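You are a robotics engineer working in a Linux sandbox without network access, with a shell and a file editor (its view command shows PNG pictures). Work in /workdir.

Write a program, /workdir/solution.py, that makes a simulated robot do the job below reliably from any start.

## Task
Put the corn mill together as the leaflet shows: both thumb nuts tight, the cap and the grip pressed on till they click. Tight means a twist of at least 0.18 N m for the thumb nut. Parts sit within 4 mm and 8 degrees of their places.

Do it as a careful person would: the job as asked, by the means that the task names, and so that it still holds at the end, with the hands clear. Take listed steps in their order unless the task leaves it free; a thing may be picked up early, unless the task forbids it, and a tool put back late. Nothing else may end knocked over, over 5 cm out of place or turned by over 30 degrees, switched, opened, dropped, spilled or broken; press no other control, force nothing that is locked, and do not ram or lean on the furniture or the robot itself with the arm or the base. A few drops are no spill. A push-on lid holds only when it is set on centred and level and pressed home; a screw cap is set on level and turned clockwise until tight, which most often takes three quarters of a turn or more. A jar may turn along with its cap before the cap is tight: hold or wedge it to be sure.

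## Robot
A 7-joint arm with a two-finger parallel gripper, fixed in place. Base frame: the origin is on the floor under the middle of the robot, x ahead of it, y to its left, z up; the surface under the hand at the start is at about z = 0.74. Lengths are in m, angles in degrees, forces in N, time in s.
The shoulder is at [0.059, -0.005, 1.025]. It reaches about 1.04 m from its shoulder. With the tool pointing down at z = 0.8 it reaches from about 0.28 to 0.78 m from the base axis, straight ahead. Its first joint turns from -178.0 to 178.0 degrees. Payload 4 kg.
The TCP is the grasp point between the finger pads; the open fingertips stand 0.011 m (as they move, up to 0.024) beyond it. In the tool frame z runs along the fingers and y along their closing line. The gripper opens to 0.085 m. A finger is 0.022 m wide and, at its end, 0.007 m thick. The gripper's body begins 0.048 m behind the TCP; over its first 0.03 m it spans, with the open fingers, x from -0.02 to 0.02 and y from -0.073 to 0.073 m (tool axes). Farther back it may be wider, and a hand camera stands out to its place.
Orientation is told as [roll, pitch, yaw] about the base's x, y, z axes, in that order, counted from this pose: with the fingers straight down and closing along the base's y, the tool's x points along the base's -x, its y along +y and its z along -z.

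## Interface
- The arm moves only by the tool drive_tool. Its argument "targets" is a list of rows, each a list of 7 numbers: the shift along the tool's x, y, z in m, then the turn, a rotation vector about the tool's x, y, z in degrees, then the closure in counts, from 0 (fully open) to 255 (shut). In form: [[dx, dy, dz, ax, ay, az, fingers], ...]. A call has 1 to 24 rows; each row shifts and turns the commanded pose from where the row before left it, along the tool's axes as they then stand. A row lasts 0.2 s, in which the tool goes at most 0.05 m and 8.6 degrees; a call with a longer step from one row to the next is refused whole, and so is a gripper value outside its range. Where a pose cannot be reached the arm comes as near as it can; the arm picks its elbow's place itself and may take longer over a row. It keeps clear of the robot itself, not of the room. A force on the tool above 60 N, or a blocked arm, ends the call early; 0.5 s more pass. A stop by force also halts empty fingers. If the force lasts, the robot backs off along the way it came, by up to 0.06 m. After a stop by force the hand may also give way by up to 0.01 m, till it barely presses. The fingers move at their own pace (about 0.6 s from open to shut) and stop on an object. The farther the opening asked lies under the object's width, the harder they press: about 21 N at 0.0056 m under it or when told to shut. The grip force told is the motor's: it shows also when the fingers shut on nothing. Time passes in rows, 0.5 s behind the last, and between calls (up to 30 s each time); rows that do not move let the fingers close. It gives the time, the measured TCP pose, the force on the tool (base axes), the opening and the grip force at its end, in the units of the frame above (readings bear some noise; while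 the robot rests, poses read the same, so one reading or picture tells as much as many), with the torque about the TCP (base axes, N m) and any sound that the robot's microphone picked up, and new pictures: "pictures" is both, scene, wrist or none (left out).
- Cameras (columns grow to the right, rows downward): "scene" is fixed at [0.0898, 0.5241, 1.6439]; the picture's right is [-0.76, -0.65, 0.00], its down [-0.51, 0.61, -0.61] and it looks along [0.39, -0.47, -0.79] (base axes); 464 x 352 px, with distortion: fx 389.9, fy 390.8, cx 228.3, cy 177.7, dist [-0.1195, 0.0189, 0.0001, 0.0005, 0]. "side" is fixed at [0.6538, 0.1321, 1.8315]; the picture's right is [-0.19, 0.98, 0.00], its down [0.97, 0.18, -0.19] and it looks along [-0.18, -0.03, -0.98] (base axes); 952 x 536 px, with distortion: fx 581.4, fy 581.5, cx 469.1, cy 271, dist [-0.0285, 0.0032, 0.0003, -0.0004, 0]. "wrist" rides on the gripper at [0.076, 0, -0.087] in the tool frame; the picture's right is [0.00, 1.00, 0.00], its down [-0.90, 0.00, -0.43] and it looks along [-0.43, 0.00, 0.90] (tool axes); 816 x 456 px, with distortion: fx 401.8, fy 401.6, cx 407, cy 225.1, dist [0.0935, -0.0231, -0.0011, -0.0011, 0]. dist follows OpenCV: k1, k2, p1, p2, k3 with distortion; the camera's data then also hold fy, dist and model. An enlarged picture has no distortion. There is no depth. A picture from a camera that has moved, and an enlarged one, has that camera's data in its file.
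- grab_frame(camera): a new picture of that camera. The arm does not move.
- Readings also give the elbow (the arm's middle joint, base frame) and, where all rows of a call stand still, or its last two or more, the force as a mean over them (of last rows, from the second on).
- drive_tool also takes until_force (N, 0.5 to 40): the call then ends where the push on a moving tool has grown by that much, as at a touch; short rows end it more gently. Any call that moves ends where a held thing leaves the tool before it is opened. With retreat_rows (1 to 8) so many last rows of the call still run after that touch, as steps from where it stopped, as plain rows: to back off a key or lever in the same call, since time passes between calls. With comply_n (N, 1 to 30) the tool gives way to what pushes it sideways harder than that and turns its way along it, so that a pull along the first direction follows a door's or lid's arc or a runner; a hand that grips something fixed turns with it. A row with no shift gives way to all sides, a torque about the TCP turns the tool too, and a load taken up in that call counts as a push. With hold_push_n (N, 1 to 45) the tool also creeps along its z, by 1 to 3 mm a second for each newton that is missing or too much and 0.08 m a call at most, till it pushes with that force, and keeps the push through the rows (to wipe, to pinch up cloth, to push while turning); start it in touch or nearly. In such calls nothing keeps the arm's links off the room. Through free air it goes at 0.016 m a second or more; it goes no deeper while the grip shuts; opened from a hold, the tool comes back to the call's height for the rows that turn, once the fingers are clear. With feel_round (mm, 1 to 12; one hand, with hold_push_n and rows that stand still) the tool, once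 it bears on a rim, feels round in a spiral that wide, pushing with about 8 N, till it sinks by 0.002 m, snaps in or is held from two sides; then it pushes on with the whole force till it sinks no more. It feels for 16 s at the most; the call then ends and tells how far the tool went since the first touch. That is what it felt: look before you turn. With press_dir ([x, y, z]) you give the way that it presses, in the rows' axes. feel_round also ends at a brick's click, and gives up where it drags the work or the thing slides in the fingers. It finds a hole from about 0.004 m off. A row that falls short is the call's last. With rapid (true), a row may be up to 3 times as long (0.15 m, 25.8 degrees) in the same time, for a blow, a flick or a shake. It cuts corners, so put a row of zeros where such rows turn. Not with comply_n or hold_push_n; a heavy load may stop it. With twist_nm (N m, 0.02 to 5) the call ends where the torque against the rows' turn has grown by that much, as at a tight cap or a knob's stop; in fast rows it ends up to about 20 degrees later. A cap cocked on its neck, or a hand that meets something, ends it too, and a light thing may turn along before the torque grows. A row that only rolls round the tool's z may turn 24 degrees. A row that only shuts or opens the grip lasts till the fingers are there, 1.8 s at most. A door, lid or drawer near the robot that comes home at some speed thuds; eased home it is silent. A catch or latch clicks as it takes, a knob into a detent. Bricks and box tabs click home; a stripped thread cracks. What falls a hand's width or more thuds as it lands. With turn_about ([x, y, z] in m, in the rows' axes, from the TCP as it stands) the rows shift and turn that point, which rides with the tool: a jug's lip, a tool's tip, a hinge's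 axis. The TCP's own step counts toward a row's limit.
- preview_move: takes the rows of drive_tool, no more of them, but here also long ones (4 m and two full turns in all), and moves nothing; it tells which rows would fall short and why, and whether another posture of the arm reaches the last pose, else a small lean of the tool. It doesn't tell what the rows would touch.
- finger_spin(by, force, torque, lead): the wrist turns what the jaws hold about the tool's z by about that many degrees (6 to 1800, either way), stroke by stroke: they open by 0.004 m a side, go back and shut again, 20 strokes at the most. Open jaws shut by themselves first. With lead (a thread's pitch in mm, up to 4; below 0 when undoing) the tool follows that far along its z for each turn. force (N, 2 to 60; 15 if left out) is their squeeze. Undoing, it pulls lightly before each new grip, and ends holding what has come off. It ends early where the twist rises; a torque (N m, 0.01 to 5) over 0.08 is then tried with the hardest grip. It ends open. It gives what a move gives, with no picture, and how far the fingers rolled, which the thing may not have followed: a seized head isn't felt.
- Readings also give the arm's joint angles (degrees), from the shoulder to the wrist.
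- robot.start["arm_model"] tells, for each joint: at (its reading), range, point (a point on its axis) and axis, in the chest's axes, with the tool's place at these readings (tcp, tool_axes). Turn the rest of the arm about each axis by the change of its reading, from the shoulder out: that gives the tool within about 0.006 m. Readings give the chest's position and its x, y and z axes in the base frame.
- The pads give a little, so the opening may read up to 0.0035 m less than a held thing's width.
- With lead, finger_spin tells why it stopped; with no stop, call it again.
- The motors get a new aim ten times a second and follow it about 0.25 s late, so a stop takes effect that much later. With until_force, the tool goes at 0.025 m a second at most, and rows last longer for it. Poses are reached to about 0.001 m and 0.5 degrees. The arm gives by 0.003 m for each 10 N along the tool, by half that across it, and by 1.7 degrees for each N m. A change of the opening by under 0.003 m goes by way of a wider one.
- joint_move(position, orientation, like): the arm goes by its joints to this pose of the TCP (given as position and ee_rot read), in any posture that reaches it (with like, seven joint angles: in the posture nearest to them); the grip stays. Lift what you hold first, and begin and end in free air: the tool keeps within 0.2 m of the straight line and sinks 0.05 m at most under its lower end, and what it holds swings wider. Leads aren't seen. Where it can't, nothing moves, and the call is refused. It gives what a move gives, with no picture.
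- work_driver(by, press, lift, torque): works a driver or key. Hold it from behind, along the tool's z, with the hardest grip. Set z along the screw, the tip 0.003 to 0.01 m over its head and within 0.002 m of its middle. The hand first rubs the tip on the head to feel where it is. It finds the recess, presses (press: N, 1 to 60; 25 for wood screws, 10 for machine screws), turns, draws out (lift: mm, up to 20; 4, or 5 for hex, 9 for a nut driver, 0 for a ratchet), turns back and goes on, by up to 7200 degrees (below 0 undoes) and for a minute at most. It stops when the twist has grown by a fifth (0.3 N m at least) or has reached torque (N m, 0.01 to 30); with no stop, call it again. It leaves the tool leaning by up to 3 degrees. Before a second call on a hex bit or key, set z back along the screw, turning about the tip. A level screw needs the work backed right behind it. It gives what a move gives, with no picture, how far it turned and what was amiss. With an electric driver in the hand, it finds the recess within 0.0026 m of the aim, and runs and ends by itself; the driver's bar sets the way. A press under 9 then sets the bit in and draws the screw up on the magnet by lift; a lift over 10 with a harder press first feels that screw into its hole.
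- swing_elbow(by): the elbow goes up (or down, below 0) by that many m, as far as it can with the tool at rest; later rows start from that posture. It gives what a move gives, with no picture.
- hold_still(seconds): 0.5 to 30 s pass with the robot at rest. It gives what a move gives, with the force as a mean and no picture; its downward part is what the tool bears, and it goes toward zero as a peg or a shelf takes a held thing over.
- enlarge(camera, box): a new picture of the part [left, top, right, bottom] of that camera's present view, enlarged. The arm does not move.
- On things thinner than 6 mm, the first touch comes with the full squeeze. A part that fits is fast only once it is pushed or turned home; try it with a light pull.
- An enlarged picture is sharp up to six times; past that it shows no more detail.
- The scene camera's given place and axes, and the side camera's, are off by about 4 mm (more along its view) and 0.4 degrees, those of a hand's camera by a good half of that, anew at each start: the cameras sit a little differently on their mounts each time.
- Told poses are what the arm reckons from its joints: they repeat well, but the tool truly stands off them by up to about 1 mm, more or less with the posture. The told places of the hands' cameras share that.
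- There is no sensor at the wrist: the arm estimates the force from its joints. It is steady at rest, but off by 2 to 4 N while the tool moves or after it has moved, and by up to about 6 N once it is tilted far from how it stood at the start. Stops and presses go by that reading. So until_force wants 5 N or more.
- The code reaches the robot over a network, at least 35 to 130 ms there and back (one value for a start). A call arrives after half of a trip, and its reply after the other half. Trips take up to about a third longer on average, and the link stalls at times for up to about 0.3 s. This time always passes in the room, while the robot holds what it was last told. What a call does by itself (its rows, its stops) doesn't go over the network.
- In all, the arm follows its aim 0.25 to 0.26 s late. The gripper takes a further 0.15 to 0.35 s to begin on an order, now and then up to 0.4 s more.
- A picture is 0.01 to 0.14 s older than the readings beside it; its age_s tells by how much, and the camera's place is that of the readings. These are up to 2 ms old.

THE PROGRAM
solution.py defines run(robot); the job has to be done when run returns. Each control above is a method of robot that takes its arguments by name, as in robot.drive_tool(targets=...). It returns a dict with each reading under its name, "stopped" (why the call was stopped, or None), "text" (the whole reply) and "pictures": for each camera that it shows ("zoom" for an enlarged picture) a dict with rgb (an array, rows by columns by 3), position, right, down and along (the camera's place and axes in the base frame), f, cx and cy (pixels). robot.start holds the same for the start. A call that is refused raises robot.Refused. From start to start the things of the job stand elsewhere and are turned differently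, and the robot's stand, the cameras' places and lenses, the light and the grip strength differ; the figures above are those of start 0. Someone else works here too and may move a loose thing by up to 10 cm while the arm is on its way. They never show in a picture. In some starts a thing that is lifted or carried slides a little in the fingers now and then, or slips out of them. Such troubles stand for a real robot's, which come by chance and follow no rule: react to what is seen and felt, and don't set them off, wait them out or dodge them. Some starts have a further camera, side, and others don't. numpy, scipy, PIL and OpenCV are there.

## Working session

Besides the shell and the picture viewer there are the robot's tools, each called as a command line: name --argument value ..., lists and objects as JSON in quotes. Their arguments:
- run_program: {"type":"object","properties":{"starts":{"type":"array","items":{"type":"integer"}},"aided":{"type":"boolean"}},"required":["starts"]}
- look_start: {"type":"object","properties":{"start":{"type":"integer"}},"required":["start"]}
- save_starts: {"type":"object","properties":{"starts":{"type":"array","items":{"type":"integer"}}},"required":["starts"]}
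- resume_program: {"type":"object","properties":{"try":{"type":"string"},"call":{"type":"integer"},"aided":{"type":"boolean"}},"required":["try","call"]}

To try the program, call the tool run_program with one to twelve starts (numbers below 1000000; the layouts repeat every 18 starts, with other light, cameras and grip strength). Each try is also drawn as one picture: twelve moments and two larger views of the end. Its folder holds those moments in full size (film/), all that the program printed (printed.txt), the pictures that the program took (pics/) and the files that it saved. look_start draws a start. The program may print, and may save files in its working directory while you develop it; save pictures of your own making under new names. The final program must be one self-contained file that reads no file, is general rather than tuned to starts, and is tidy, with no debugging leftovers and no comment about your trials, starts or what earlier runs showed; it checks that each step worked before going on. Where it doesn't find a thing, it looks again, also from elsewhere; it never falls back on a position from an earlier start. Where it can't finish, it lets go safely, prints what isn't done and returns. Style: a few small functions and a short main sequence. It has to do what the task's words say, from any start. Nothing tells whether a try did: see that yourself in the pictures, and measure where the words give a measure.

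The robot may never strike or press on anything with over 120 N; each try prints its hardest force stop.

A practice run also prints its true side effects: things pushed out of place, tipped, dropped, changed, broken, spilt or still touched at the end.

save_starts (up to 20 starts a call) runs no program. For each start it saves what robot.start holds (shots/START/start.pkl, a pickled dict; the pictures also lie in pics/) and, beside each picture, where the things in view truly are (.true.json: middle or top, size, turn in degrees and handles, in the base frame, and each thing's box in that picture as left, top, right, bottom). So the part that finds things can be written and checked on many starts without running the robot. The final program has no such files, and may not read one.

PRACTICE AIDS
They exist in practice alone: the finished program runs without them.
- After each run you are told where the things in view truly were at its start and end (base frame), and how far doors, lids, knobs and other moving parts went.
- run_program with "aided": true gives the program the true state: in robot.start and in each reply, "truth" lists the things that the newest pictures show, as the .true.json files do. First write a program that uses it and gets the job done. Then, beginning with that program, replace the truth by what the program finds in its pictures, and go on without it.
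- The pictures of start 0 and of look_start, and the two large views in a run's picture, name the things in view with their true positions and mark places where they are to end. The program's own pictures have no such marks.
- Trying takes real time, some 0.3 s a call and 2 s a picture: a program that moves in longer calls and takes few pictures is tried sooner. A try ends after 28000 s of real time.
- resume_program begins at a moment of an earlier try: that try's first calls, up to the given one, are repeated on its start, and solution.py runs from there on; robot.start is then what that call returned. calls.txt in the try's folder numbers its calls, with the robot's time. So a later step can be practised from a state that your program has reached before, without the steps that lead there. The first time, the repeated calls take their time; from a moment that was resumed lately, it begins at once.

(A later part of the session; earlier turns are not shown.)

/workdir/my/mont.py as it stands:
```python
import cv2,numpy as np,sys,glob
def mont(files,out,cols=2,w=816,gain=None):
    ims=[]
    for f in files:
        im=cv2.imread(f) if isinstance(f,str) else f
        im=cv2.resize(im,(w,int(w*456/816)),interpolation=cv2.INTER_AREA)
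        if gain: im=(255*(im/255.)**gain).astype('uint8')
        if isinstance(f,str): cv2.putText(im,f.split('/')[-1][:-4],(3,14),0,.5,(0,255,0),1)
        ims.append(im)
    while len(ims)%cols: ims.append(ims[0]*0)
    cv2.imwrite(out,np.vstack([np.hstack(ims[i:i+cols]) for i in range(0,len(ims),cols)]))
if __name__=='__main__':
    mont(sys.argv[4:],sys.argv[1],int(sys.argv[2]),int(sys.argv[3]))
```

run_program --starts '[37,47,48,53]'

```text
start 37: the program ran to its end; ended at 1206 s after 564 calls; force stops 0; side effects: none; picture: runs/014_start37/film.png
truly, at the start (base frame, m): mill body middle [0.661, 0.137, 0.825], turned -32.0 degrees; meal drawer middle [0.68, 0.327, 0.772], turned -122.0 degrees; burr ring middle [0.504, 0.427, 0.765], turned 61.0 degrees; burr spindle middle [0.584, 0.472, 0.815], turned -176.0 degrees; copper hopper middle [0.737, 0.5, 0.778], turned 67.0 degrees; bridge bar middle [0.52, -0.226, 0.757], turned 7.0 degrees; mill crank middle [0.748, -0.196, 0.766], turned -34.0 degrees; thumb nut middle [0.451, 0.283, 0.747], turned 104.0 degrees; thumb nut middle [0.486, 0.184, 0.747], turned 19.0 degrees; spindle cap middle [0.758, -0.11, 0.749], turned 115.0 degrees; crank grip middle [0.493, 0.009, 0.773], turned 178.0 degrees; hopper board middle [0.622, 0.421, 0.746], turned -97.0 degrees
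truly, at the end (base frame, m): mill body middle [0.627, 0.13, 0.825], turned -31.0 degrees; meal drawer middle [0.615, 0.108, 0.774], turned -31.0 degrees; burr ring middle [0.628, 0.13, 0.835], turned -25.0 degrees; burr spindle middle [0.627, 0.13, 0.885], turned -34.0 degrees; copper hopper middle [0.628, 0.131, 0.858], turned -65.0 degrees; bridge bar middle [0.628, 0.131, 0.897], turned -31.0 degrees; mill crank middle [0.666, 0.102, 0.934], turned -35.0 degrees; thumb nut middle [0.569, 0.165, 0.909], turned -30.0 degrees; thumb nut middle [0.686, 0.095, 0.909], turned 168.0 degrees; spindle cap middle [0.627, 0.13, 0.948], turned 154.0 degrees; crank grip middle [0.52, -0.135, 0.766], turned -68.0 degrees; crank board middle [0.615, -0.11, 0.746], turned -90.0 degrees; mill leaflet middle [0.89, 0.12, 0.873], turned -89.0 degrees; checked napkin middle [0.69, -0.352, 0.758], its own corners [[0.743, -0.319, 0.741], [0.776, -0.375, 0.763], [0.693, -0.415, 0.741], [0.596, -0.256, 0.741]], 24% lying open
0.78 [-0.1  0.  -0. ]
[448]  down [0.8 0.  0.7]
[452]  confirm 0.86 [0.8 0.5 0.3] 0.2
[456] pick nut cost 0.5 lean 0 seen 0.85/0.87 [ 0.1 -0.2  0. ]
[474]  hold 0.89 0.89 [-0.4  0.2  0.1] [ 0.2  0.1 -0. ]
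[474]  base 0.71 [ 0.1 -0.7  0. ]
[483]  down [-0.2  0.5  6.3]
[516]  spin 360.0 
[577]  spin 720.0 
[641]  spin 720.0 
[683]  spin 369.0 the twist at the wrist rose to the torque asked for
[695]  spin 2.0 the twist at the wrist rose to the torque asked for
[697]  confirm 0.79 [ 0.8 -0.4  0.1] 0.1
[702] pick nut cost 0.4 lean 0 seen 0.86/0.85 [-0.4 -0.1  0. ]
[718]  hold 0.88 0.88 [-0.6 -0.  -0.2] [-0.1  0.  -0. ]
[718]  base 0.78 [-0.6 -0.1  0.1]
[726]  down [ 0.2 -0.1  6.1]
[758]  spin 360.0 
[822]  spin 720.0 
[883]  spin 720.0 
[929]  spin 374.0 the twist at the wrist rose to the torque asked for
[944]  spin 60.0 
[947]  confirm 0.80 [-0.3  0.2  0.1] 0.1
[956]  pinch 10.0
[962]  pinch 7.8
[968] pick crank cost 0.3 lean -12 seen 0.80/0.80 [-0.4  0.2  0.1]
[983]  hold 0.65 0.65 [ 0.7  0.1 -0.1] [0.1 0.2 0.1]
[983]  base 0.82 [-0.8  0.5  0.1]
[997]  down [ 1.2 -0.8  1.8]
[1001]  confirm 0.76 [0.3 0.1 0.2] 0.3
[1006] pick cap cost 1.0 lean 12 seen 0.82/0.88 [-0.2 -0.4  0.1]
[1023]  hold 0.91 0.91 [-0.9  0.1 -0.3] [0.  1.1 0. ]
[1031]  down [-0.1  0.2  0.2]
[1035]  put 0.83 [-0.1 -0.   0. ]
[1037] pick cap cost 0.1 lean 0 seen 0.86/0.88 [ 0.1 -0.1  0. ]
[1049]  hold 0.81 0.81 [0.2 0.  0.5] [-0.  -0.4 -0. ]
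[1049]  base 0.64 [ 0.  -1.   0.1]
[1058]  down [0.2 0.5 1.7]
[1063]  press 9 [0.4 0.6 0.2] snap
[1068]  confirm 0.89 [-0.9 -0.3  0.1] 0.0
[1072] pick grip cost 0.2 lean 0 seen 0.83/0.79 [ 0.1  0.2 -0.1]
[1093]  hold 0.56 0.67 [ 5.  -0.   2.1] [ -0.  -23.3  -0. ]
[1093]  base 0.47 [ 0.4 -0.7  0. ]
[1108]  hold 0.64 0.70 [ 7.8 -0.  -0.9] [ -0.1 -17.   -0. ]
[1108]  base 0.57 [-0.6  0.1  0. ]
[1121]  hold 0.65 0.65 [ 0. -0.  0.] [ 0.  -0.1  0. ]
[1121]  base 0.34 [-0.6 -0.8 -0. ]
[1134]  hold 0.67 0.67 [0. 0. 0.] [ 0.  -0.2  0. ]
[1134]  base 0.35 [-0.4 -0.6 -0. ]
[1146] TROUBLE the grip does not go down into its place
[1156]  hold 0.74 0.74 [ 0.1 -0.   0.4] [ 0.  -0.8  0. ]
[1163] TROUBLE in recovery: the grip found no level place
[1166]  hold 0.74 0.74 [-0.1 -0.   0.4] [ 0.  -0.8  0. ]
[1174] TROUBLE in recovery: the grip found no level place
[1186] TROUBLE no free way for the hand
[1189] TROUBLE no free way for the hand
[1192] TROUBLE no free way for the hand
[1196] TROUBLE no free way for the hand
[1199] TROUBLE no free way for the hand
Not done: grip

start 47: the program ran to its end; ended at 1621 s after 901 calls; force stops 0; side effects: none; picture: runs/014_start47/film.png
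truly, at the start (base frame, m): mill body middle [0.614, 0.021, 0.825], turned -88.0 degrees; meal drawer middle [0.605, 0.255, 0.772], turned -76.0 degrees; burr ring middle [0.557, 0.378, 0.765], turned -138.0 degrees; burr spindle middle [0.471, 0.1, 0.803], turned 180.0 degrees; copper hopper middle [0.747, 0.371, 0.778], turned -42.0 degrees; bridge bar middle [0.402, -0.215, 0.745], turned -153.0 degrees; mill crank middle [0.439, -0.011, 0.755], turned 67.0 degrees; thumb nut middle [0.662, -0.318, 0.759], turned -86.0 degrees; thumb nut middle [0.651, -0.143, 0.759], turned 73.0 degrees; spindle cap middle [0.76, -0.077, 0.749], turned -165.0 degrees; crank grip middle [0.56, -0.117, 0.773], turned -25.0 degrees
truly, at the end (base frame, m): mill body middle [0.614, 0.021, 0.825], turned -88.0 degrees; meal drawer middle [0.589, 0.02, 0.774], turned -88.0 degrees; burr ring middle [0.614, 0.022, 0.835], turned -129.0 degrees; burr spindle middle [0.615, 0.019, 0.909], turned -154.0 degrees; copper hopper middle [0.613, 0.022, 0.858], turned -70.0 degrees; bridge bar middle [0.614, 0.021, 0.897], turned 93.0 degrees; mill crank middle [0.639, -0.031, 0.949], turned -64.0 degrees; thumb nut middle [0.612, 0.089, 0.909], turned -112.0 degrees; thumb nut middle [0.617, -0.047, 0.909], turned -119.0 degrees; spindle cap middle [0.619, 0.01, 0.971], turned -1.0 degrees; crank grip middle [0.457, -0.269, 0.761], turned -103.0 degrees; crank board middle [0.615, -0.21, 0.746], turned -90.0 degrees; checked napkin middle [0.69, -0.452, 0.758], its own corners [[0.743, -0.419, 0.741], [0.776, -0.475, 0.763], [0.693, -0.515, 0.741], [0.596, -0.356, 0.741]], 24% lying open
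 hold 0.86 0.86 [0.2 0.1 0.4] [-0.  -0.4 -0. ]
[1216]  base 0.07 [-0.7 -0.7  0. ]
[1228]  hold 0.88 0.88 [-0.  -0.   0.1] [-0. -0. -0.]
[1228]  base 0.07 [-0.6 -0.4  0. ]
[1239]  hold 0.86 0.86 [-0.1  0.   0.1] [ 0.   0.1 -0. ]
[1239]  base 0.10 [-4.4 -0.9  0. ]
[1250]  hold 0.88 0.88 [ 0.  0. -0.] [ 0. -0. -0.]
[1250]  base 0.07 [-0.5 -0.4  0. ]
[1260] TROUBLE the grip does not go down into its place
[1270]  hold 0.82 0.82 [ 0.2  0.  -0.3] [0. 0. 0.]
[1278]  down [-0.2  0.5 -0. ]
[1282]  put 0.78 [-0.4  0.2 -0. ]
[1308] mill 0.70 at [0.6139 0.0209 0.7401] -87.8 [0, 0]
[1312] pick grip cost 0.1 lean 0 seen 0.77/0.70 [-0.4  0.1 -0. ]
[1329]  hold 0.81 0.81 [ 0.2 -0.   0.2] [-0.4 -0.4  0. ]
[1329]  base 0.11 [-1.9  0.9  0. ]
[1340]  hold 0.81 0.81 [-0.1 -0.   0.1] [-0.1  0.   0. ]
[1340]  base 0.10 [-2.   0.5  0. ]
[1352]  hold 0.82 0.82 [-0. -0.  0.] [-0.1 -0.   0. ]
[1352]  base 0.12 [-3.7 -0.2 -0. ]
[1363]  hold 0.81 0.81 [-0. -0.  0.] [-0.1  0.   0. ]
[1363]  base 0.12 [-3.6  0.5 -0. ]
[1373] TROUBLE the grip does not go down into its place
[1380]  hold 0.82 0.82 [-0.1 -0.   0.1] [-0.  -0.2  0. ]
[1388]  down [ 0.2  0.4 -0.3]
[1393]  put 0.76 [-0.1  0.3 -0. ]
[1421] mill 0.71 at [0.6138 0.021  0.7402] -87.8 [0, 0]
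[1424] pick grip cost 0.1 lean 0 seen 0.79/0.70 [-0.2  0.3 -0. ]
[1444]  hold 0.85 0.85 [-0.4 -0.   0.3] [-0.3 -0.6  0. ]
[1444]  base 0.04 [-0.8 -0.  -0. ]
[1456]  hold 0.88 0.88 [-0.2 -0.   0.2] [-0.1  0.1  0. ]
[1456]  base 0.05 [-1.1  0.1  0. ]
[1464]  hold 0.87 0.87 [-0.1  0.   0.1] [-0.  0.  0.]
[1464]  base 0.04 [-0.8  0.1 -0. ]
[1473]  hold 0.87 0.87 [-0. -0.  0.] [-0.  0.  0.]
[1473]  base 0.04 [-1.2  0.1 -0. ]
[1483] TROUBLE the grip does not go down into its place
[1493]  hold 0.82 0.82 [ 0.1  0.  -0.2] [0.  0.1 0. ]
[1501]  down [-0.4  0.  -0.7]
[1505]  put 0.79 [-1.4  0.2 -0. ]
[1532] mill 0.72 at [0.6136 0.0209 0.7402] -87.8 [0, 0]
[1536] pick grip cost 0.1 lean 0 seen 0.80/0.70 [ 0.3 -0.2 -0. ]
[1553]  hold 0.83 0.83 [0.8 0.  0.2] [-0.  -0.2  0. ]
[1553]  base 0.11 [-1.4  0.2  0. ]
[1564]  hold 0.81 0.81 [ 0.1  0.  -0. ] [-0.  -0.1  0. ]
[1564]  base 0.12 [-2.3  0.4  0. ]
[1575]  hold 0.83 0.83 [-0.1  0.   0. ] [0.  0.1 0. ]
[1575]  base 0.11 [-3.7  0.  -0. ]
[1587]  hold 0.82 0.82 [ 0.  0. -0.] [-0. -0.  0.]
[1587]  base 0.13 [-3.2 -1.6 -0. ]
[1597] TROUBLE the grip does not go down into its place
[1604]  hold 0.81 0.81 [0.  0.  0.1] [ 0.  -0.2  0. ]
[1612]  down [-0.5 -0.4 -0.1]
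[1616]  put 0.78 [-0.9 -0.5 -0. ]
Not done: grip

start 48: the program ran to its end; ended at 1376 s after 719 calls; force stops 0; side effects: none; picture: runs/014_start48/film.png
truly, at the start (base frame, m): mill body middle [0.548, 0.101, 0.825], turned -145.0 degrees; meal drawer middle [0.444, 0.384, 0.76], turned -171.0 degrees; burr ring middle [0.721, 0.145, 0.753], turned -67.0 degrees; burr spindle middle [0.55, 0.471, 0.815], turned -154.0 degrees; copper hopper middle [0.653, 0.347, 0.778], turned 104.0 degrees; bridge bar middle [0.735, -0.093, 0.757], turned -94.0 degrees; mill crank middle [0.642, -0.213, 0.767], turned -77.0 degrees; thumb nut middle [0.46, -0.205, 0.747], turned 119.0 degrees; thumb nut middle [0.475, -0.053, 0.747], turned -121.0 degrees; spindle cap middle [0.522, -0.325, 0.749], turned 118.0 degrees; crank grip middle [0.457, -0.101, 0.761], turned 10.0 degrees; crank board middle [0.615, -0.16, 0.746], turned -90.0 degrees
truly, at the end (base frame, m): mill body middle [0.548, 0.101, 0.825], turned -145.0 degrees; meal drawer middle [0.534, 0.122, 0.774], turned -145.0 degrees; burr ring middle [0.549, 0.101, 0.835], turned 42.0 degrees; burr spindle middle [0.549, 0.102, 0.885], turned 136.0 degrees; copper hopper middle [0.548, 0.102, 0.858], turned -70.0 degrees; bridge bar middle [0.549, 0.101, 0.897], turned -145.0 degrees; mill crank middle [0.515, 0.068, 0.935], turned -134.0 degrees; thumb nut middle [0.493, 0.062, 0.909], turned -82.0 degrees; thumb nut middle [0.603, 0.141, 0.909], turned -115.0 degrees; spindle cap middle [0.549, 0.102, 0.949], turned -17.0 degrees; crank grip middle [0.281, 0.142, 0.754], turned -85.0 degrees; checked napkin middle [0.69, -0.402, 0.758], its own corners [[0.743, -0.369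, 0.741], [0.776, -0.425, 0.763], [0.693, -0.465, 0.741], [0.596, -0.306, 0.741]], 24% lying open; crank board middle [0.615, -0.16, 0.746], turned -90.0 degrees
729]  spin 360.0 
[793]  spin 720.0 
[853]  spin 720.0 
[895]  spin 382.0 the twist at the wrist rose to the torque asked for
[909]  spin 17.0 the twist at the wrist rose to the torque asked for
[912]  confirm 0.83 [0.7 0.2 0. ] 0.0
[922]  pinch 10.4
[931]  pinch 7.6
[939] pick crank cost 0.4 lean 0 seen 0.78/0.77 [-0.  -0.6 -0.1]
[954]  hold 0.76 0.76 [-0.6  0.   1. ] [ 0.2 -0.8  0.3]
[954]  base 0.85 [0.9 0.5 0. ]
[963]  down [ 0.   0.1 16.5]
[965]  hold 0.74 0.74 [-0.2  0.   0. ] [0.1 0.5 0. ]
[965]  base 0.87 [0.6 0.4 0. ]
[976]  down [0.2 0.  0.8]
[980]  confirm 0.53 [1.7 0.1 0.3] 0.7
[984] pick cap cost 0.1 lean 0 seen 0.85/0.89 [0.2 0.1 0. ]
[1002]  hold 0.92 0.92 [ 0.6  0.  -0.2] [ 0.  1. -0.]
[1002]  base 0.50 [0.3 1.5 0. ]
[1011]  down [0.6 0.4 0.6]
[1015]  press 9 [ 0.7  0.3 -0.7] snap
[1019]  confirm 0.93 [-0.6 -0.8  0.1] 0.0
[1062] inspect grip: grip 0.76 at [ 0.457 -0.101  0.74 ] tilt 0
[1066] pick grip cost 0.1 lean 0 seen 0.78/0.76 [-0.4  0.1  0. ]
[1083]  hold 0.80 0.80 [ 0.5 -0.  -0.1] [-0.  -0.1 -0. ]
[1083]  base 0.57 [1.1 1.3 0.1]
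[1092]  down [-0.2 -0.6 15.7]
[1094]  hold 0.83 0.83 [ 0. -0. -0.] [-0.  -0.1 -0. ]
[1094]  base 0.59 [0.7 1.  0.1]
[1102]  down [ 0.1 -0.3 -3.3]
[1106]  confirm 0.51 [-3.2  0.9 -0.1] 0.1
[1110]  again 0.80 [-0.1 -0.4 -4.7] 3.8
[1110] TROUBLE the grip is not quite in its place
[1115] pick grip cost 0.1 lean 0 seen 0.75/0.76 [-0.  -0.1  0.1]
[1125]  hold 0.76 0.76 [-1.6 -0.1 -0.4] [-0.5  4.5  0. ]
[1125]  base 0.58 [1.5 0.4 0.1]
[1136]  down [ 0.4 -0.8 -3.8]
[1140]  confirm 0.51 [-2.9  1.1 -0.2] 0.0
[1143]  again 0.81 [ 0.4 -0.3 -4.9] 3.9
[1143] TROUBLE the grip is not quite in its place
[1149] pick grip cost 0.1 lean 0 seen 0.78/0.76 [0.3 0.3 0.1]
[1166]  hold 0.51 0.75 [-1.1 -0.9 -0.1] [-2.5  5.9  0.3]
[1166]  base 0.45 [1.3 1.1 0. ]
[1176]  down [ 0.3 -0.6 -3. ]
[1179]  confirm 0.53 [-2.8  1.2 -0.2] 0.1
[1183]  again 0.81 [ 0.3 -0.3 -4.7] 3.7
[1183] TROUBLE the grip is not quite in its place
[1189] pick grip cost 0.1 lean 0 seen 0.83/0.76 [-0.2 -0.1  0.1]
[1203]  hold 0.80 0.80 [-2.2 -0.1 -0.4] [-0.5  5.4  0. ]
[1203]  base 0.16 [ 1.7 -0.7 -0. ]
[1214]  down [-0.2 -0.6 -3.5]
[1216]  press 9 [-0.2 -0.6 -3.6] pop, pop
[1218]  press 14 [-0.2 -0.6 -4. ] pop, pop
[1224]  press 20 [-1.  -0.3 -7.2] pop, pop
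[1228]  confirm 0.11 [ 0.5 -1.1  0. ] 0.0
[1232]  again 0.20 [ 0.4  0.3 -3.8] 2.8
[1232] TROUBLE the grip does not show in its place
[1288] TROUBLE not found: grip
[1354] TROUBLE not found: grip
Not done: grip

start 53: the program ran to its end; ended at 1698 s after 1001 calls; force stops 0; side effects: none; picture: runs/014_start53/film.png
truly, at the start (base frame, m): mill body middle [0.646, 0.075, 0.825], turned -87.0 degrees; meal drawer middle [0.623, 0.271, 0.772], turned 166.0 degrees; burr ring middle [0.439, 0.366, 0.753], turned -178.0 degrees; burr spindle middle [0.536, 0.455, 0.815], turned -48.0 degrees; copper hopper middle [0.72, 0.429, 0.778], turned 20.0 degrees; bridge bar middle [0.678, -0.18, 0.757], turned -93.0 degrees; mill crank middle [0.569, -0.168, 0.767], turned -160.0 degrees; thumb nut middle [0.451, 0.022, 0.747], turned 59.0 degrees; thumb nut middle [0.646, -0.048, 0.759], turned 127.0 degrees; spindle cap middle [0.557, -0.267, 0.761], turned -69.0 degrees; crank grip middle [0.5, 0.088, 0.761], turned -149.0 degrees; hopper board middle [0.62, 0.346, 0.746], turned -96.0 degrees; crank board middle [0.615, -0.16, 0.746], turned -90.0 degrees
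truly, at the end (base frame, m): mill body middle [0.646, 0.075, 0.825], turned -87.0 degrees; meal drawer middle [0.621, 0.075, 0.774], turned -87.0 degrees; burr ring middle [0.646, 0.075, 0.835], turned -163.0 degrees; burr spindle middle [0.646, 0.075, 0.885], turned 99.0 degrees; copper hopper middle [0.647, 0.074, 0.858], turned -13.0 degrees; bridge bar middle [0.646, 0.075, 0.897], turned -87.0 degrees; mill crank middle [0.654, 0.028, 0.934], turned -80.0 degrees; thumb nut middle [0.649, 0.008, 0.909], turned 90.0 degrees; thumb nut middle [0.643, 0.143, 0.909], turned -109.0 degrees; spindle cap middle [0.646, 0.075, 0.948], turned -102.0 degrees; crank grip middle [0.528, -0.108, 0.773], turned -169.0 degrees; crank board middle [0.615, -0.16, 0.746], turned -90.0 degrees
place
[1352]  hold 0.86 0.86 [-0.1  0.   0.2] [ 0.1 -0.2 -0. ]
[1360]  down [ 0.2 -0.1 -0.1]
[1364]  put 0.83 [-0.2 -0.9 -0. ]
[1393] mill 0.64 at [0.6461 0.0743 0.74  ] -87.5 [0, 0]
[1397] pick grip cost 0.1 lean 0 seen 0.83/0.83 [ 0.5  0.  -0. ]
[1414]  hold 0.75 0.75 [-0.3  0.3  0.2] [ 0.1 -0.2 -0. ]
[1414]  base 0.22 [ 1.  -1.3  0. ]
[1424]  down [ 0.1  0.1 14.8]
[1426]  hold 0.78 0.78 [-0.2  0.1  0.1] [ 0.1  0.1 -0. ]
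[1426]  base 0.22 [ 1.1 -1.6 -0. ]
[1435]  down [ 0.1 -0.7 14.3]
[1437]  hold 0.79 0.79 [-0.2  0.1  0. ] [ 0.2  0.4 -0. ]
[1437]  base 0.22 [ 1.  -1.3 -0. ]
[1447]  down [ 1.1  0.4 14.3]
[1448]  hold 0.77 0.77 [-0.3  0.  -0. ] [ 0.2  0.7 -0. ]
[1448]  base 0.21 [ 0.9 -1.4 -0. ]
[1458]  down [ 0.4  0.3 14.4]
[1459] TROUBLE the grip does not go down into its place
[1465]  hold 0.87 0.87 [-0.1  0.1  0.2] [ 0.3 -0.  -0. ]
[1471]  down [-0.5  0.  -0.3]
[1475]  put 0.83 [-0.9 -1.  -0. ]
[1503] mill 0.66 at [0.6459 0.0744 0.7401] -87.5 [0, 0]
[1507] pick grip cost 0.1 lean 0 seen 0.82/0.83 [ 0.4 -0.2 -0.1]
[1520]  hold 0.75 0.75 [-0.6  0.3 -0.2] [ 0.2 -0.4 -0. ]
[1520]  base 0.20 [ 2.  -1.5  0. ]
[1530]  down [ 1.   0.2 14.3]
[1531]  hold 0.78 0.78 [-0.   0.1 -0. ] [ 0.1  0.1 -0. ]
[1531]  base 0.21 [ 1.1 -1.8 -0. ]
[1541]  down [-0.3 -0.9 14.3]
[1542]  hold 0.76 0.76 [-0.1  0.  -0. ] [ 0.   0.3 -0. ]
[1542]  base 0.21 [ 1.  -1.5 -0. ]
[1552]  down [ 0.  -0.1 14.2]
[1554]  hold 0.76 0.76 [-0.1 -0.   0. ] [ 0.   0.2 -0. ]
[1554]  base 0.19 [ 1.4 -1.7 -0. ]
[1563]  down [ 0.5  0.1 14. ]
[1564] TROUBLE the grip does not go down into its place
[1570]  hold 0.87 0.87 [-0.2  0.   0.2] [ 0.1  0.1 -0. ]
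[1575]  down [-0.   0.  -0.3]
[1579]  put 0.84 [-0.  -0.4 -0. ]
[1607] mill 0.65 at [0.6459 0.0743 0.7402] -87.5 [0, 0]
[1611] pick grip cost 0.1 lean 0 seen 0.83/0.83 [ 0.2 -0.2 -0.1]
[1629]  hold 0.78 0.78 [ 0.2  0.2 -0.2] [ 0.1 -0.2 -0. ]
[1629]  base 0.20 [ 2.9 -1.4  0. ]
[1638]  down [ 0.6 -0.7 14.1]
[1640]  hold 0.76 0.76 [-0.   0.1 -0.1] [ 0.1  0.1 -0. ]
[1640]  base 0.19 [ 1.6 -0.7 -0. ]
[1650]  down [ 0.2  0.  13.8]
[1652]  hold 0.78 0.78 [-0.3  0.  -0. ] [ 0.   0.8 -0. ]
[1652]  base 0.20 [ 1.6 -1.1 -0. ]
[1661]  down [ 1.1 -0.4 13.9]
[1663]  hold 0.77 0.77 [-0.1 -0.  -0. ] [ 0.   0.3 -0. ]
[1663]  base 0.19 [ 0.2 -1.2  0. ]
[1673]  down [ 0.7 -0.6 13.8]
[1674] TROUBLE the grip does not go down into its place
[1679]  hold 0.86 0.86 [-0.5  0.   0.2] [ 0.2  0.9 -0. ]
[1688]  down [-0.2 -0.3 -0.3]
[1692]  put 0.82 [-0.5 -0.9 -0.1]
Not done: grip
```

```bash
cd /workdir && head -70 runs/014_start37/printed.txt; echo ------; head -120 runs/014_start47/printed.txt | cut -c1-110
```

```text
[44] mill 0.65 at [0.6618 0.138  0.7399] 148.6 [np.float64(-0.36), np.float64(0.75)]
[50] inspect drawer: drawer 0.74 at [0.68  0.328 0.752] tilt 0
[56] inspect spindle: spindle 0.56 at [0.585 0.472 0.752] tilt 0
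[60] inspect ring: ring 0.77 at [0.505 0.428 0.752] tilt 0
[64] inspect nut: nut 0.87 at [0.451 0.284 0.74 ] tilt 0
[70] inspect nut: nut 0.85 at [0.487 0.185 0.74 ] tilt 0
[80] inspect grip: grip 0.79 at [0.494 0.01  0.752] tilt 0
[89] inspect bar: bar 0.90 at [ 0.521 -0.225  0.752] tilt 0
[98] inspect crank: crank 0.80 at [ 0.706 -0.17   0.76 ] tilt 13
[107] inspect cap: cap 0.88 at [ 0.759 -0.109  0.74 ] tilt 0
[113] inspect hopper: hopper 0.91 at [0.738 0.5   0.752] tilt 0
[113] room: tow 4 blocking ['grip']
[118] pick grip cost 0.1 lean 0 seen 0.77/0.79 [-0.6 -0.6 -0. ]
[137]  hold 0.83 0.83 [-0.2  0.  -0.6] [ 0.1 -0.3  0. ]
[145]  down [ 0.  -0.4 -0.3]
[148]  put 0.83 [-0.5 -0.6 -0. ]
[148] room: tow 4 blocking []
[173] mill 0.70 at [0.6465 0.1345 0.74  ] -31.0 [np.float64(0.91), 0]
[173] room: tow 3 blocking []
[197] mill 0.70 at [0.6281 0.1307 0.7399] -30.6 [np.float64(0.83), 0]
[197] room: tow 0 blocking []
[202] pick drawer cost 0.2 lean 0 seen 0.69/0.74 [-0.4 -0.1  0.1]
[220]  hold 0.64 0.64 [-1.5  0.6  1. ] [ 0.3 -0.3 -0.3]
[229]  in [ 0.7 -1.1  1. ]
[246]  pushed -97.5
[257] pick ring cost 0.9 lean 0 seen 0.82/0.77 [-0.4  0.5  0.2]
[270] TROUBLE the arm was stopped: stopped in row 7: the held thing left the tool; the commanded pose is now the measured one
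[298] inspect ring: ring 0.76 at [0.507 0.429 0.752] tilt 0
[307] pick ring cost 0.9 lean 0 seen 0.81/0.76 [ 0.3 -0.4  0.3]
[321]  hold 0.85 0.85 [-0.3 -0.  -0.3] [-0.1 -0.7  0. ]
[321]  base 0.83 [ 0.1 -0.2  0.2]
[331]  down [0.3 0.  0.5]
[335]  confirm 0.90 [-0.3 -0.1  0.4] 1.1
[339] pick spindle cost 0.5 lean -12 seen 0.62/0.56 [-0.5  0.3 -0. ]
[357]  hold 0.64 0.64 [-1.1 -0.1  0.1] [-0.1  0.9 -0.1]
[357]  base 0.72 [-0.1  0.4 -0.1]
[368]  down [ 0.5  0.  -0.1]
[372]  confirm 0.54 [-0.7 -0.5 -0. ] 0.1
[375] pick hopper cost 1.3 lean -24 seen 0.94/0.91 [-0.5 -0.4  0.2]
[394]  hold 0.91 0.91 [-3.4 -0.5 -1.4] [-1.1 -0.4 -0.5]
[394]  base 0.62 [ 0.  -0.1  0.1]
[412]  down [-0.   1.4 -0.3]
[416]  confirm 0.92 [-0.7  0.5 -0.1] 0.1
[421] pick bar cost 0.8 lean 0 seen 0.89/0.90 [-0.  -0.8  0.3]
[432]  hold 0.87 0.87 [ 0.2 -0.  -0.2] [0.  0.2 0.2]
[432]  base 0.78 [-0.1  0.  -0. ]
[448]  down [0.8 0.  0.7]
[452]  confirm 0.86 [0.8 0.5 0.3] 0.2
[456] pick nut cost 0.5 lean 0 seen 0.85/0.87 [ 0.1 -0.2  0. ]
[474]  hold 0.89 0.89 [-0.4  0.2  0.1] [ 0.2  0.1 -0. ]
[474]  base 0.71 [ 0.1 -0.7  0. ]
[483]  down [-0.2  0.5  6.3]
[516]  spin 360.0 
[577]  spin 720.0 
[641]  spin 720.0 
[683]  spin 369.0 the twist at the wrist rose to the torque asked for
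[695]  spin 2.0 the twist at the wrist rose to the torque asked for
[697]  confirm 0.79 [ 0.8 -0.4  0.1] 0.1
[702] pick nut cost 0.4 lean 0 seen 0.86/0.85 [-0.4 -0.1  0. ]
[718]  hold 0.88 0.88 [-0.6 -0.  -0.2] [-0.1  0.  -0. ]
[718]  base 0.78 [-0.6 -0.1  0.1]
[726]  down [ 0.2 -0.1  6.1]
[758]  spin 360.0 
[822]  spin 720.0 
[883]  spin 720.0 
[929]  spin 374.0 the twist at the wrist rose to the torque asked for
[944]  spin 60.0 
[947]  confirm 0.80 [-0.3  0.2  0.1] 0.1
[956]  pinch 10.0
[962]  pinch 7.8
------
[45] mill 0.68 at [0.6144 0.0216 0.7398] 92.3 [0, np.float64(0.61)]
[50] inspect spindle: spindle 0.62 at [0.471 0.1   0.74 ] tilt 0
[56] inspect drawer: drawer 0.52 at [0.605 0.255 0.752] tilt 0
[64] inspect ring: ring 0.78 at [0.556 0.379 0.752] tilt 0
[72] inspect hopper: hopper 0.87 at [0.747 0.372 0.752] tilt 0
[85] inspect crank: crank 0.77 at [ 0.42  -0.054  0.74 ] tilt 0
[96] inspect grip: grip 0.82 at [ 0.561 -0.116  0.752] tilt 0
[106] inspect nut: nut 0.84 at [ 0.652 -0.142  0.752] tilt 0
[114] inspect nut: nut 0.87 at [ 0.663 -0.317  0.752] tilt 0
[122] inspect cap: cap 0.84 at [ 0.76  -0.076  0.74 ] tilt 0
[130] inspect bar: bar 0.92 at [ 0.403 -0.215  0.74 ] tilt 0
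[130] room: tow 0 blocking ['spindle', 'crank']
[134] pick spindle cost 0.2 lean 0 seen 0.61/0.62 [ 0.6 -0.2 -0. ]
[150]  hold 0.55 0.55 [-0.1  0.1  0.2] [ 0.2 -0.1  0.1]
[158]  down [-0.2  0.6 -0.4]
[162]  put 0.51 [-0.3 -0.3 -0. ]
[162] room: tow 0 blocking ['crank']
[164] pick crank cost 0.4 lean 12 seen 0.76/0.77 [-0.  -0.4 -0.2]
[179]  hold 0.90 0.90 [-0.5  0.   0.8] [-0.2 -1.2 -0.1]
[188]  down [ 0.4 -0.1 -1. ]
[192]  put 0.80 [ 0.2 -0.3 -0. ]
[192] room: tow 0 blocking []
[197] pick drawer cost 0.2 lean 0 seen 0.59/0.52 [-0.4 -0.8 -0.1]
[214]  hold 0.53 0.53 [0.  0.4 0.7] [ 0.4  0.9 -0.6]
[224]  in [ 0.5 -1.4 -1.1]
[239]  pushed -96.9
[248] pick ring cost 0.9 lean 0 seen 0.86/0.78 [ 0.  -0.3 -0.1]
[265]  hold 0.86 0.86 [-0.5 -0.  -0. ] [-0.2 -0.6  0. ]
[265]  base 0.77 [ 0.2 -0.4 -0.1]
[271]  down [-0.4 -0.1  0.6]
[275]  confirm 0.83 [ 0.  -0.1  0.4] 0.5
[278] pick spindle cost 0.2 lean 0 seen 0.53/0.62 [ 0.4 -0.2 -0.1]
[297]  hold 0.63 0.63 [-1.4 -0.  -0.1] [-0.3 -0.1  0.1]
[297]  base 0.73 [ 0.3 -0.7 -0. ]
[308]  down [-0.6 -0.4 -0.3]
[312]  confirm 0.56 [0.7 0.8 0. ] 0.3
[318] pick hopper cost 1.2 lean 24 seen 0.88/0.87 [ 0.4 -0.3  0.1]
[334]  hold 0.85 0.85 [ 2.7 -0.3 -1.4] [-0.4 -0.1  0.3]
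[334]  base 0.60 [0.3 0.7 0. ]
[353]  down [-1.2  0.4  0.2]
[357]  confirm 0.85 [1.  0.7 0.2] 0.4
[361] pick bar cost 0.1 lean 0 seen 0.91/0.92 [-0.3 -0.2  0.2]
[376]  hold 0.86 0.86 [-0.3  0.  -0.5] [-0.   0.4  0. ]
[376]  base 0.60 [ 0.   0.6 -0.1]
[393]  down [-0.5 -1.1  0.6]
[396]  confirm 0.84 [ 1.4 -0.5  0.3] 0.3
[403] pick nut cost 0.5 lean 0 seen 0.88/0.87 [ 0.  -0.5 -0. ]
[416]  hold 0.81 0.81 [-0.2 -0.1  0.1] [-0.1  0.3  0. ]
[416]  base 0.67 [ 0.1 -0.5 -0.1]
[422]  down [-0.3  0.1  6. ]
[444]  spin 360.0 
[504]  spin 720.0 
[567]  spin 720.0 
[613]  spin 386.0 the twist at the wrist rose to the torque asked for
[625]  spin 2.0 the twist at the wrist rose to the torque asked for
[628]  confirm 0.79 [-0.3 -0.3  0. ] 0.1
[632] pick nut cost 0.4 lean 0 seen 0.88/0.84 [-0.3  0.1 -0.1]
[654]  hold 0.91 0.91 [-0.2 -0.   0.2] [-0.3  0.4  0. ]
[654]  base 0.71 [0.5 0.1 0. ]
[660]  down [-0.3 -0.1  5.8]
[682]  spin 360.0 
[742]  spin 720.0 
[803]  spin 720.0 
[846]  spin 370.0 the twist at the wrist rose to the torque asked for
[858]  spin 1.0 the twist at the wrist rose to the torque asked for
[860]  confirm 0.82 [ 0.3 -0.4  0.1] 0.0
[871]  pinch 7.7
[880] pick crank cost 0.1 lean 0 seen 0.78/0.77 [-0.2  0.2 -0.1]
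[900]  hold 0.81 0.81 [-1.1  0.2 -0. ] [-0.2 -0.9 -0.1]
[900]  base 0.71 [0.  0.3 0.1]
[907]  down [ 0.6  0.1 16.9]
[909]  hold 0.79 0.79 [ 0.1  0.  -0.2] [ 0.1  0.1 -0.1]
[909]  base 0.71 [-0.1  0.1  0.1]
[921]  down [ 0.7 -0.9  1.1]
[925]  confirm 0.57 [1.5 0.4 0.3] 0.5
[931] pick cap cost 0.3 lean 0 seen 0.84/0.84 [-0.1  0.6  0. ]
[948]  hold 0.89 0.89 [-0.6  0.1 -0. ] [-0.   0.5 -0. ]
[948]  base 0.67 [-0.7  0.6  0.1]
[957]  down [0.3 0.3 0.2]
[962]  press 9 [ 0.4  0.2 -0.9] snap
[965]  confirm 0.90 [ 0.1 -0.3  0.1] 0.0
[970] pick grip cost 0.1 lean 0 seen 0.81/0.82 [-0.3 -0.3 -0.1]
[986]  hold 0.76 0.76 [-0.1  0.1 -0.3] [-0.  -0.4  0. ]
[986]  base 0.59 [-0.1  0.3  0. ]
[995]  down [ 1.   0.1 14.9]
[997]  hold 0.76 0.76 [ 0.8  0.  -0. ] [-0.1 -2.7 -0. ]
[997]  base 0.61 [-0.4  0.8 -0. ]
[1008]  hold 0.78 0.78 [-0.6 -0.1 -0.2] [-0.1  2.   0. ]
[1008]  base 0.18 [ 4.3 -0.3 -0. ]
[1022]  hold 0.75 0.75 [-0.9  0.1 -0.3] [ 0.3  3.1 -0. ]
[1022]  base 0.14 [ 4.1 -0.6  0. ]
[1031]  down [ 0.  -1.4 16.7]
[1032] TROUBLE the grip does not go down into its place
[1039]  hold 0.77 0.77 [-1.6  0.3 -0.1] [ 0.4  5.1 -0.1]
[1046]  down [ 0.1 -0.1  0.5]
[1050]  put 0.82 [-1.  -0.5 -0. ]
[1076] mill 0.69 at [0.6144 0.021  0.7399] -87.8 [0, 0]
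[1079] pick grip cost 0.1 lean 0 seen 0.82/0.82 [ 0.1 -0.3 -0.1]
[1098]  hold 0.82 0.82 [0.1 0.1 0.4] [ 0.2 -0.9  0. ]
[1098]  base 0.25 [-1.5  0.5 -0. ]
[1111]  down [ 0.3 -2.3 -0.9]
[1117]  press 9 [ 1.2 -3.6 -8.4] pop
[1120]  press 14 [  2.4  -1.7 -17.8] pop
[1123]  press 20 [  1.8  -0.1 -35. ] pop
[1128]  confirm 0.01 [0.1 0.4 0. ] 0.0
[1132]  again 0.08 [-1.7 -1.  24. ] 5.9
[1132] TROUBLE the grip does not show in its place
[1159] inspect grip: grip 0.70 at [ 0.734 -0.284  0.763] tilt 82
[1165] pick grip cost 4.4 lean -45 seen 0.71/0.70 [-0.  -0.6  0. ]
[1181]  hold 0.83 0.83 [ 0.9 -0.2 -0.2] [ 0.1  0.  -0.1]
[1189]  down [-0.3 -0.1  0.6]
[1193]  put 0.74 [-0.2 -0.1  0. ]
[1196] pick grip cost 0.1 lean 0 seen 0.78/0.70 [ 0.4  0.1 -0. ]
[1216]  hold 0.86 0.86 [0.2 0.1 0.4] [-0.  -0.4 -0. ]
[1216]  base 0.07 [-0.7 -0.7  0. ]
[1228]  hold 0.88 0.88 [-0.  -0.   0.1] [-0. -0. -0.]
[1228]  base 0.07 [-0.6 -0.4  0. ]
[1239]  hold 0.86 0.86 [-0.1  0.   0.1] [ 0.   0.1 -0. ]
[1239]  base 0.10 [-4.4 -0.9  0. ]
[1250]  hold 0.88 0.88 [ 0.  0. -0.] [ 0. -0. -0.]
```

View /workdir/runs/014_start53/film.png

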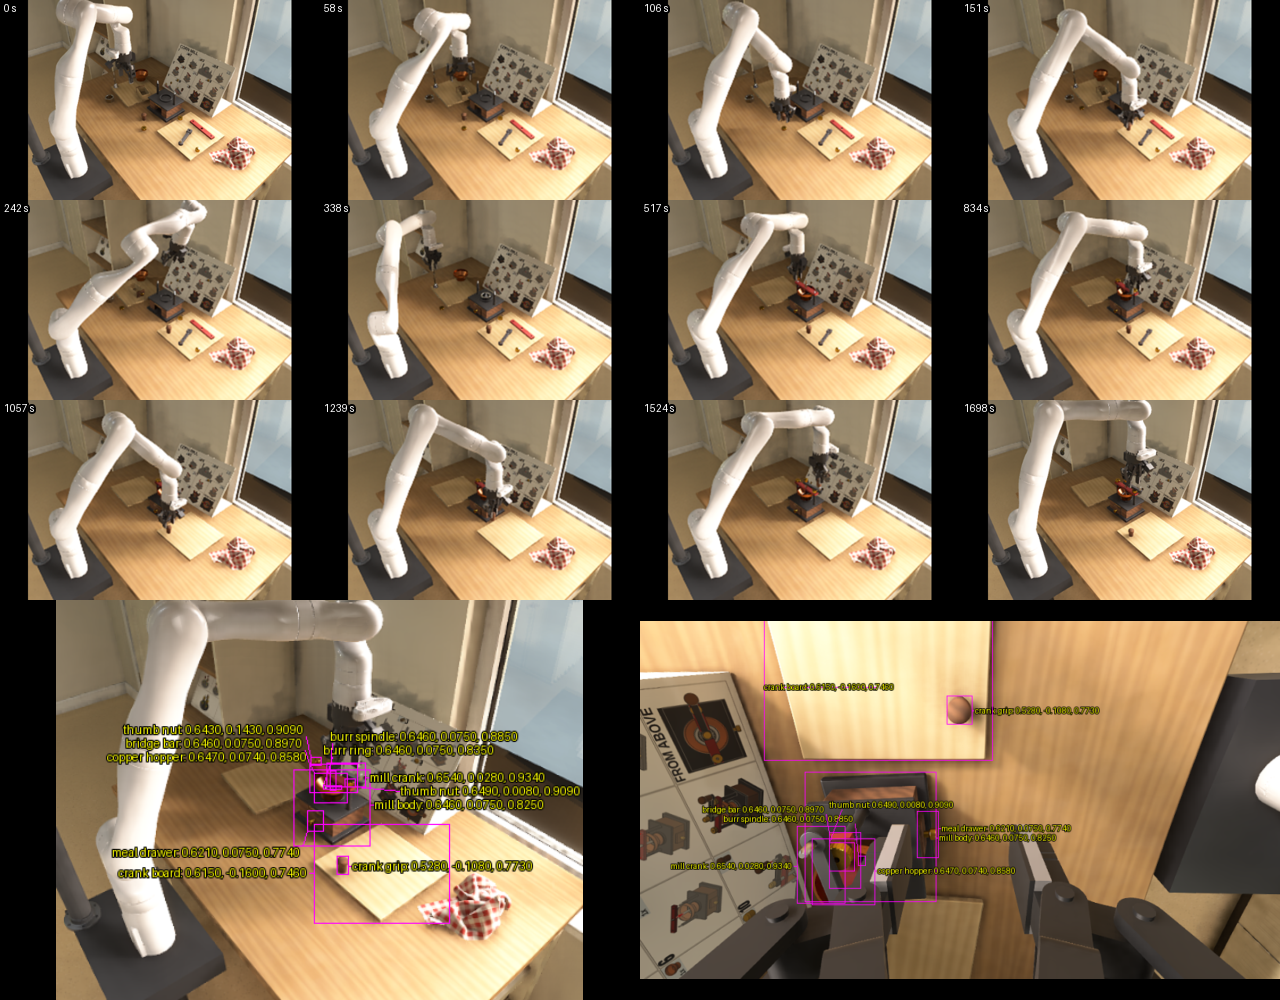

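```bash
cd /workdir && ls -la --time-style=full-iso runs/014_start53 | head; ls -la --time-style=full-iso runs/014_start53/pics | sed -n '4p;$p'; grep -n "pinch" -A32 runs/014_start53/printed.txt | head -60 | cut -c1-110; echo; sed -n '1,50p' runs/014_start48/printed.txt | cut -c1-100 | grep -n "TROUBLE\|room\|tow"; grep -c zoom <(ls runs/014_start53/pics); grep -n enlarge runs/014_start53/calls.txt | sed -n '50,75p' | cut -c1-140
```

```text
total 1648
drwxr-xr-x  4 agent agent    4096 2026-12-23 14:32:29.834118627 +0000 .
drwxr-xr-x 35 agent agent    4096 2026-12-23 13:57:28.506018170 +0000 ..
-rw-r--r--  1 agent agent   22923 1970-01-01 00:00:00.000000000 +0000 calls.txt
drwxr-xr-x  2 agent agent    4096 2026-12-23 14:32:29.746118623 +0000 film
-rw-r--r--  1 agent agent 1538704 1970-01-01 00:00:00.000000000 +0000 film.png
drwxr-xr-x  2 agent agent   12288 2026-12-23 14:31:05.698114605 +0000 pics
-rw-r--r--  1 agent agent    8741 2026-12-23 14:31:07.250114679 +0000 printed.txt
-rw-r--r--  1 agent agent   82527 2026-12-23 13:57:27.558018125 +0000 solution.py
-rw-r--r-- 1 agent agent    278 1970-01-01 00:00:00.000000000 +0000 000_scene.json
-rw-r--r-- 1 agent agent 426110 1970-01-01 00:00:00.000000000 +0000 985_zoom.png
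80:[967]  pinch 10.2
81:[976]  pinch 7.7
82-[983] pick crank cost 0.4 lean 0 seen 0.74/0.61 [ 0.6  0.6 -0.3]
83-[1001]  hold 0.62 0.62 [-0.4  0.2  0.2] [ 0.1 -0.1  0.2]
84-[1001]  base 0.73 [-0.3  1.   0. ]
85-[1013]  down [-0.  -0.8  1.3]
86-[1017]  confirm 0.57 [ 2.2 -0.1  0.1] 0.1
87-[1021] pick cap cost 0.5 lean 0 seen 0.91/0.87 [-0.1  0.1  0. ]
88-[1032]  hold 0.86 0.86 [0.  0.1 0.1] [0.  0.6 0. ]
89-[1032]  base 0.70 [-0.5  1.1 -0.1]
90-[1042]  down [ 0.2 -0.   0.8]
91-[1047]  press 9 [ 0.3 -0.  -0.5] snap
92-[1051]  confirm 0.82 [-0.3  0.6  0.1] 0.0
93-[1055] pick grip cost 0.1 lean 0 seen 0.82/0.83 [ 0.1 -0.3 -0.1]
94-[1072]  hold 0.73 0.73 [-0.7  0.2 -0.2] [ 0.2  0.1 -0. ]
95-[1072]  base 0.62 [-0.2  0.6 -0. ]
96-[1079]  down [-0.2 -0.1 14.9]
97-[1080]  hold 0.74 0.74 [ 0.1  0.1 -0. ] [ 0.1 -0.4 -0. ]
98-[1080]  base 0.62 [-0.4  0.5  0. ]
99-[1094]  hold 0.74 0.74 [-1.1 -0.1 -0.1] [-0.6  3.1  0. ]
100-[1094]  base 0.20 [-1.6 -1.5  0. ]
101-[1105]  hold 0.79 0.79 [-0.7  0.1 -0.3] [ 0.3  2.1 -0. ]
102-[1105]  base 0.19 [ 0.6 -1.6 -0. ]
103-[1118] TROUBLE the grip does not go down into its place
104-[1124]  hold 0.84 0.84 [-1.3  0.   0.2] [-0.2  3.4  0. ]
105-[1133]  down [-0.2 -0.7 -0.3]
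106-[1137]  put 0.85 [ 0.1 -1.6 -0. ]
107-[1165] mill 0.64 at [0.6459 0.0744 0.7399] -87.5 [0, 0]
108-[1168] pick grip cost 0.1 lean 0 seen 0.83/0.83 [ 0.1  0.  -0.1]
109-[1188]  hold 0.86 0.86 [-0.3  0.3  0.3] [ 0.1 -0.5 -0. ]
110-[1188]  base 0.11 [ 1.  -0.4  0. ]
111-[1197]  down [ 0.6 -0.1 14.4]
112-[1199]  hold 0.85 0.85 [-0.2  0.1  0.1] [0.1 0.1 0. ]
113-[1199]  base 0.10 [ 0.3 -0.2  0. ]

12:[97] room: tow 0 blocking []
28:[233] TROUBLE the fingers did not shut on the hopper as they should 5.8
32:[279] TROUBLE the fingers did not shut on the hopper as they should 5.8
35:[323] TROUBLE the fingers did not shut on the hopper as they should 5.8
330
171:171 253.4 s enlarge
181:181 268.6 s enlarge
198:198 301.3 s enlarge
213:213 320.5 s enlarge
222:222 331.8 s enlarge
224:224 337.7 s enlarge
235:235 355.4 s enlarge
242:242 367.3 s enlarge
244:244 374.5 s enlarge
260:260 393.5 s enlarge
278:278 416.7 s enlarge
280:280 420.4 s enlarge
288:288 432.5 s enlarge
304:304 451.9 s enlarge
306:306 457.4 s enlarge
322:322 476.6 s enlarge
334:334 489.1 s enlarge
336:336 491.0 s enlarge
353:353 512.7 s enlarge
380:380 727.2 s enlarge
382:382 730.4 s enlarge
388:388 741.1 s enlarge
413:413 956.0 s enlarge
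436:436 983.5 s enlarge
451:451 1001.5 s enlarge
463:463 1017.0 s enlarge
```

```bash
cd /workdir && sed -n '436,530p' runs/014_start53/calls.txt | awk '{printf "%s:%s:%s ", $1,$2,$4}'; echo; cat my/z.py; ls runs/014_start53/pics | grep png | sed -n '60,90p' | tr '\n' ' '
```

```text
436:983.5:enlarge 437:985.8:drive_tool 438:986.6:drive_tool 439:987.4:drive_tool 440:988.2:drive_tool 441:989.0:drive_tool 442:989.8:drive_tool 443:991.4:drive_tool 444:992.2:drive_tool 445:993.0:drive_tool 446:993.8:drive_tool 447:994.6:drive_tool 448:995.8:drive_tool 449:997.0:drive_tool 450:1001.4:drive_tool 451:1001.5:enlarge 452:1003.3:drive_tool 453:1004.1:drive_tool 454:1004.9:drive_tool 455:1005.7:drive_tool 456:1006.5:drive_tool 457:1007.3:drive_tool 458:1011.5:drive_tool 459:1012.9:drive_tool 460:1014.1:drive_tool 461:1015.7:drive_tool 462:1016.9:drive_tool 463:1017.0:enlarge 464:1021.4:drive_tool 465:1021.5:enlarge 466:1023.9:drive_tool 467:1025.5:drive_tool 468:1026.7:drive_tool 469:1027.9:drive_tool 470:1032.4:drive_tool 471:1032.5:enlarge 472:1034.1:drive_tool 473:1034.9:drive_tool 474:1035.7:drive_tool 475:1036.5:drive_tool 476:1037.3:drive_tool 477:1038.1:drive_tool 478:1040.6:drive_tool 479:1042.0:drive_tool 480:1044.5:drive_tool 481:1047.0:drive_tool 482:1048.2:drive_tool 483:1049.8:drive_tool 484:1051.0:drive_tool 485:1051.1:enlarge 486:1054.9:drive_tool 487:1055.0:enlarge 488:1057.2:drive_tool 489:1058.0:drive_tool 490:1058.8:drive_tool 491:1060.4:drive_tool 492:1061.2:drive_tool 493:1062.0:drive_tool 494:1062.8:drive_tool 495:1063.6:drive_tool 496:1064.4:drive_tool 497:1066.0:drive_tool 498:1067.2:drive_tool 499:1071.8:drive_tool 500:1071.8:enlarge 501:1073.5:drive_tool 502:1074.3:drive_tool 503:1075.1:drive_tool 504:1077.3:drive_tool 505:1078.7:drive_tool 506:1079.7:drive_tool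 507:1080.5:drive_tool 508:1080.6:enlarge 509:1082.1:drive_tool 510:1082.9:drive_tool 511:1083.7:drive_tool 512:1084.5:drive_tool 513:1085.3:drive_tool 514:1086.2:drive_tool 515:1088.6:drive_tool 516:1091.4:drive_tool 517:1092.8:drive_tool 518:1093.6:drive_tool 519:1093.7:enlarge 520:1095.2:drive_tool 521:1096.0:drive_tool 522:1099.5:drive_tool 523:1101.6:drive_tool 524:1102.6:drive_tool 525:1104.0:drive_tool 526:1104.8:drive_tool 527:1104.9:enlarge 528:1106.5:drive_tool 529:1107.3:drive_tool 530:1108.1:drive_tool 
# z.py cols width run:i,j,k ...  montage of the i-th zoom pictures of runs
import sys,glob
sys.path.insert(0,'/workdir/my')
from mont import mont
fs=[]
for a in sys.argv[3:]:
    r,i=a.split(':'); l=sorted(glob.glob(f'/workdir/runs/{r}/pics/*_zoom.png'))
    fs+=[l[int(k)] for k in i.split(',')]
mont(fs,'/workdir/my/m.png',int(sys.argv[1]),int(sys.argv[2]))
210_zoom.png 230_zoom.png 246_zoom.png 255_zoom.png 258_zoom.png 269_zoom.png 277_zoom.png 279_zoom.png 296_zoom.png 315_zoom.png 318_zoom.png 326_zoom.png 343_zoom.png 345_zoom.png 362_zoom.png 374_zoom.png 377_zoom.png 394_zoom.png 426_zoom.png 428_zoom.png 434_zoom.png 463_zoom.png 486_zoom.png 501_zoom.png 514_zoom.png 516_zoom.png 522_zoom.png 536_zoom.png 538_zoom.png 552_zoom.png 560_zoom.png 
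```

```bash
cd /workdir && cat > my/zt.py <<'E'
# zt.py cols width run:t,t,t ...  montage of the zoom pictures nearest to the robot's times (t0-t1 = range)
import sys,glob,os,re
sys.path.insert(0,'/workdir/my')
from mont import mont
def pics(r):
    l=sorted(glob.glob(f'/workdir/runs/{r}/pics/*_zoom.png'),key=lambda f:int(os.path.basename(f).split('_')[0]))
    ts=[float(x.split()[1]) for x in open(f'/workdir/runs/{r}/calls.txt') if 'enlarge' in x]
    return list(zip(ts[len(ts)-len(l):],l))
if __name__=='__main__':
    fs=[]
    for a in sys.argv[3:]:
        r,i=a.split(':'); l=pics(r)
        for k in i.split(','):
            if '-' in k: a,b=map(float,k.split('-')); fs+=[f for t,f in l if a<=t<=b]
            else: fs.append(min(l,key=lambda c:abs(c[0]-float(k)))[1])
    if os.path.exists('/workdir/my/m.png'): os.remove('/workdir/my/m.png')
    mont(fs,'/workdir/my/m.png',int(sys.argv[1]),int(sys.argv[2])); print([os.path.basename(f) for f in fs])
E
python3 my/zt.py 3 600 014_start53:1001,1017,1032,1051,1072,1080,1094,1105,1188
```

```text
['501_zoom.png', '514_zoom.png', '522_zoom.png', '536_zoom.png', '552_zoom.png', '560_zoom.png', '571_zoom.png', '579_zoom.png', '640_zoom.png']
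```

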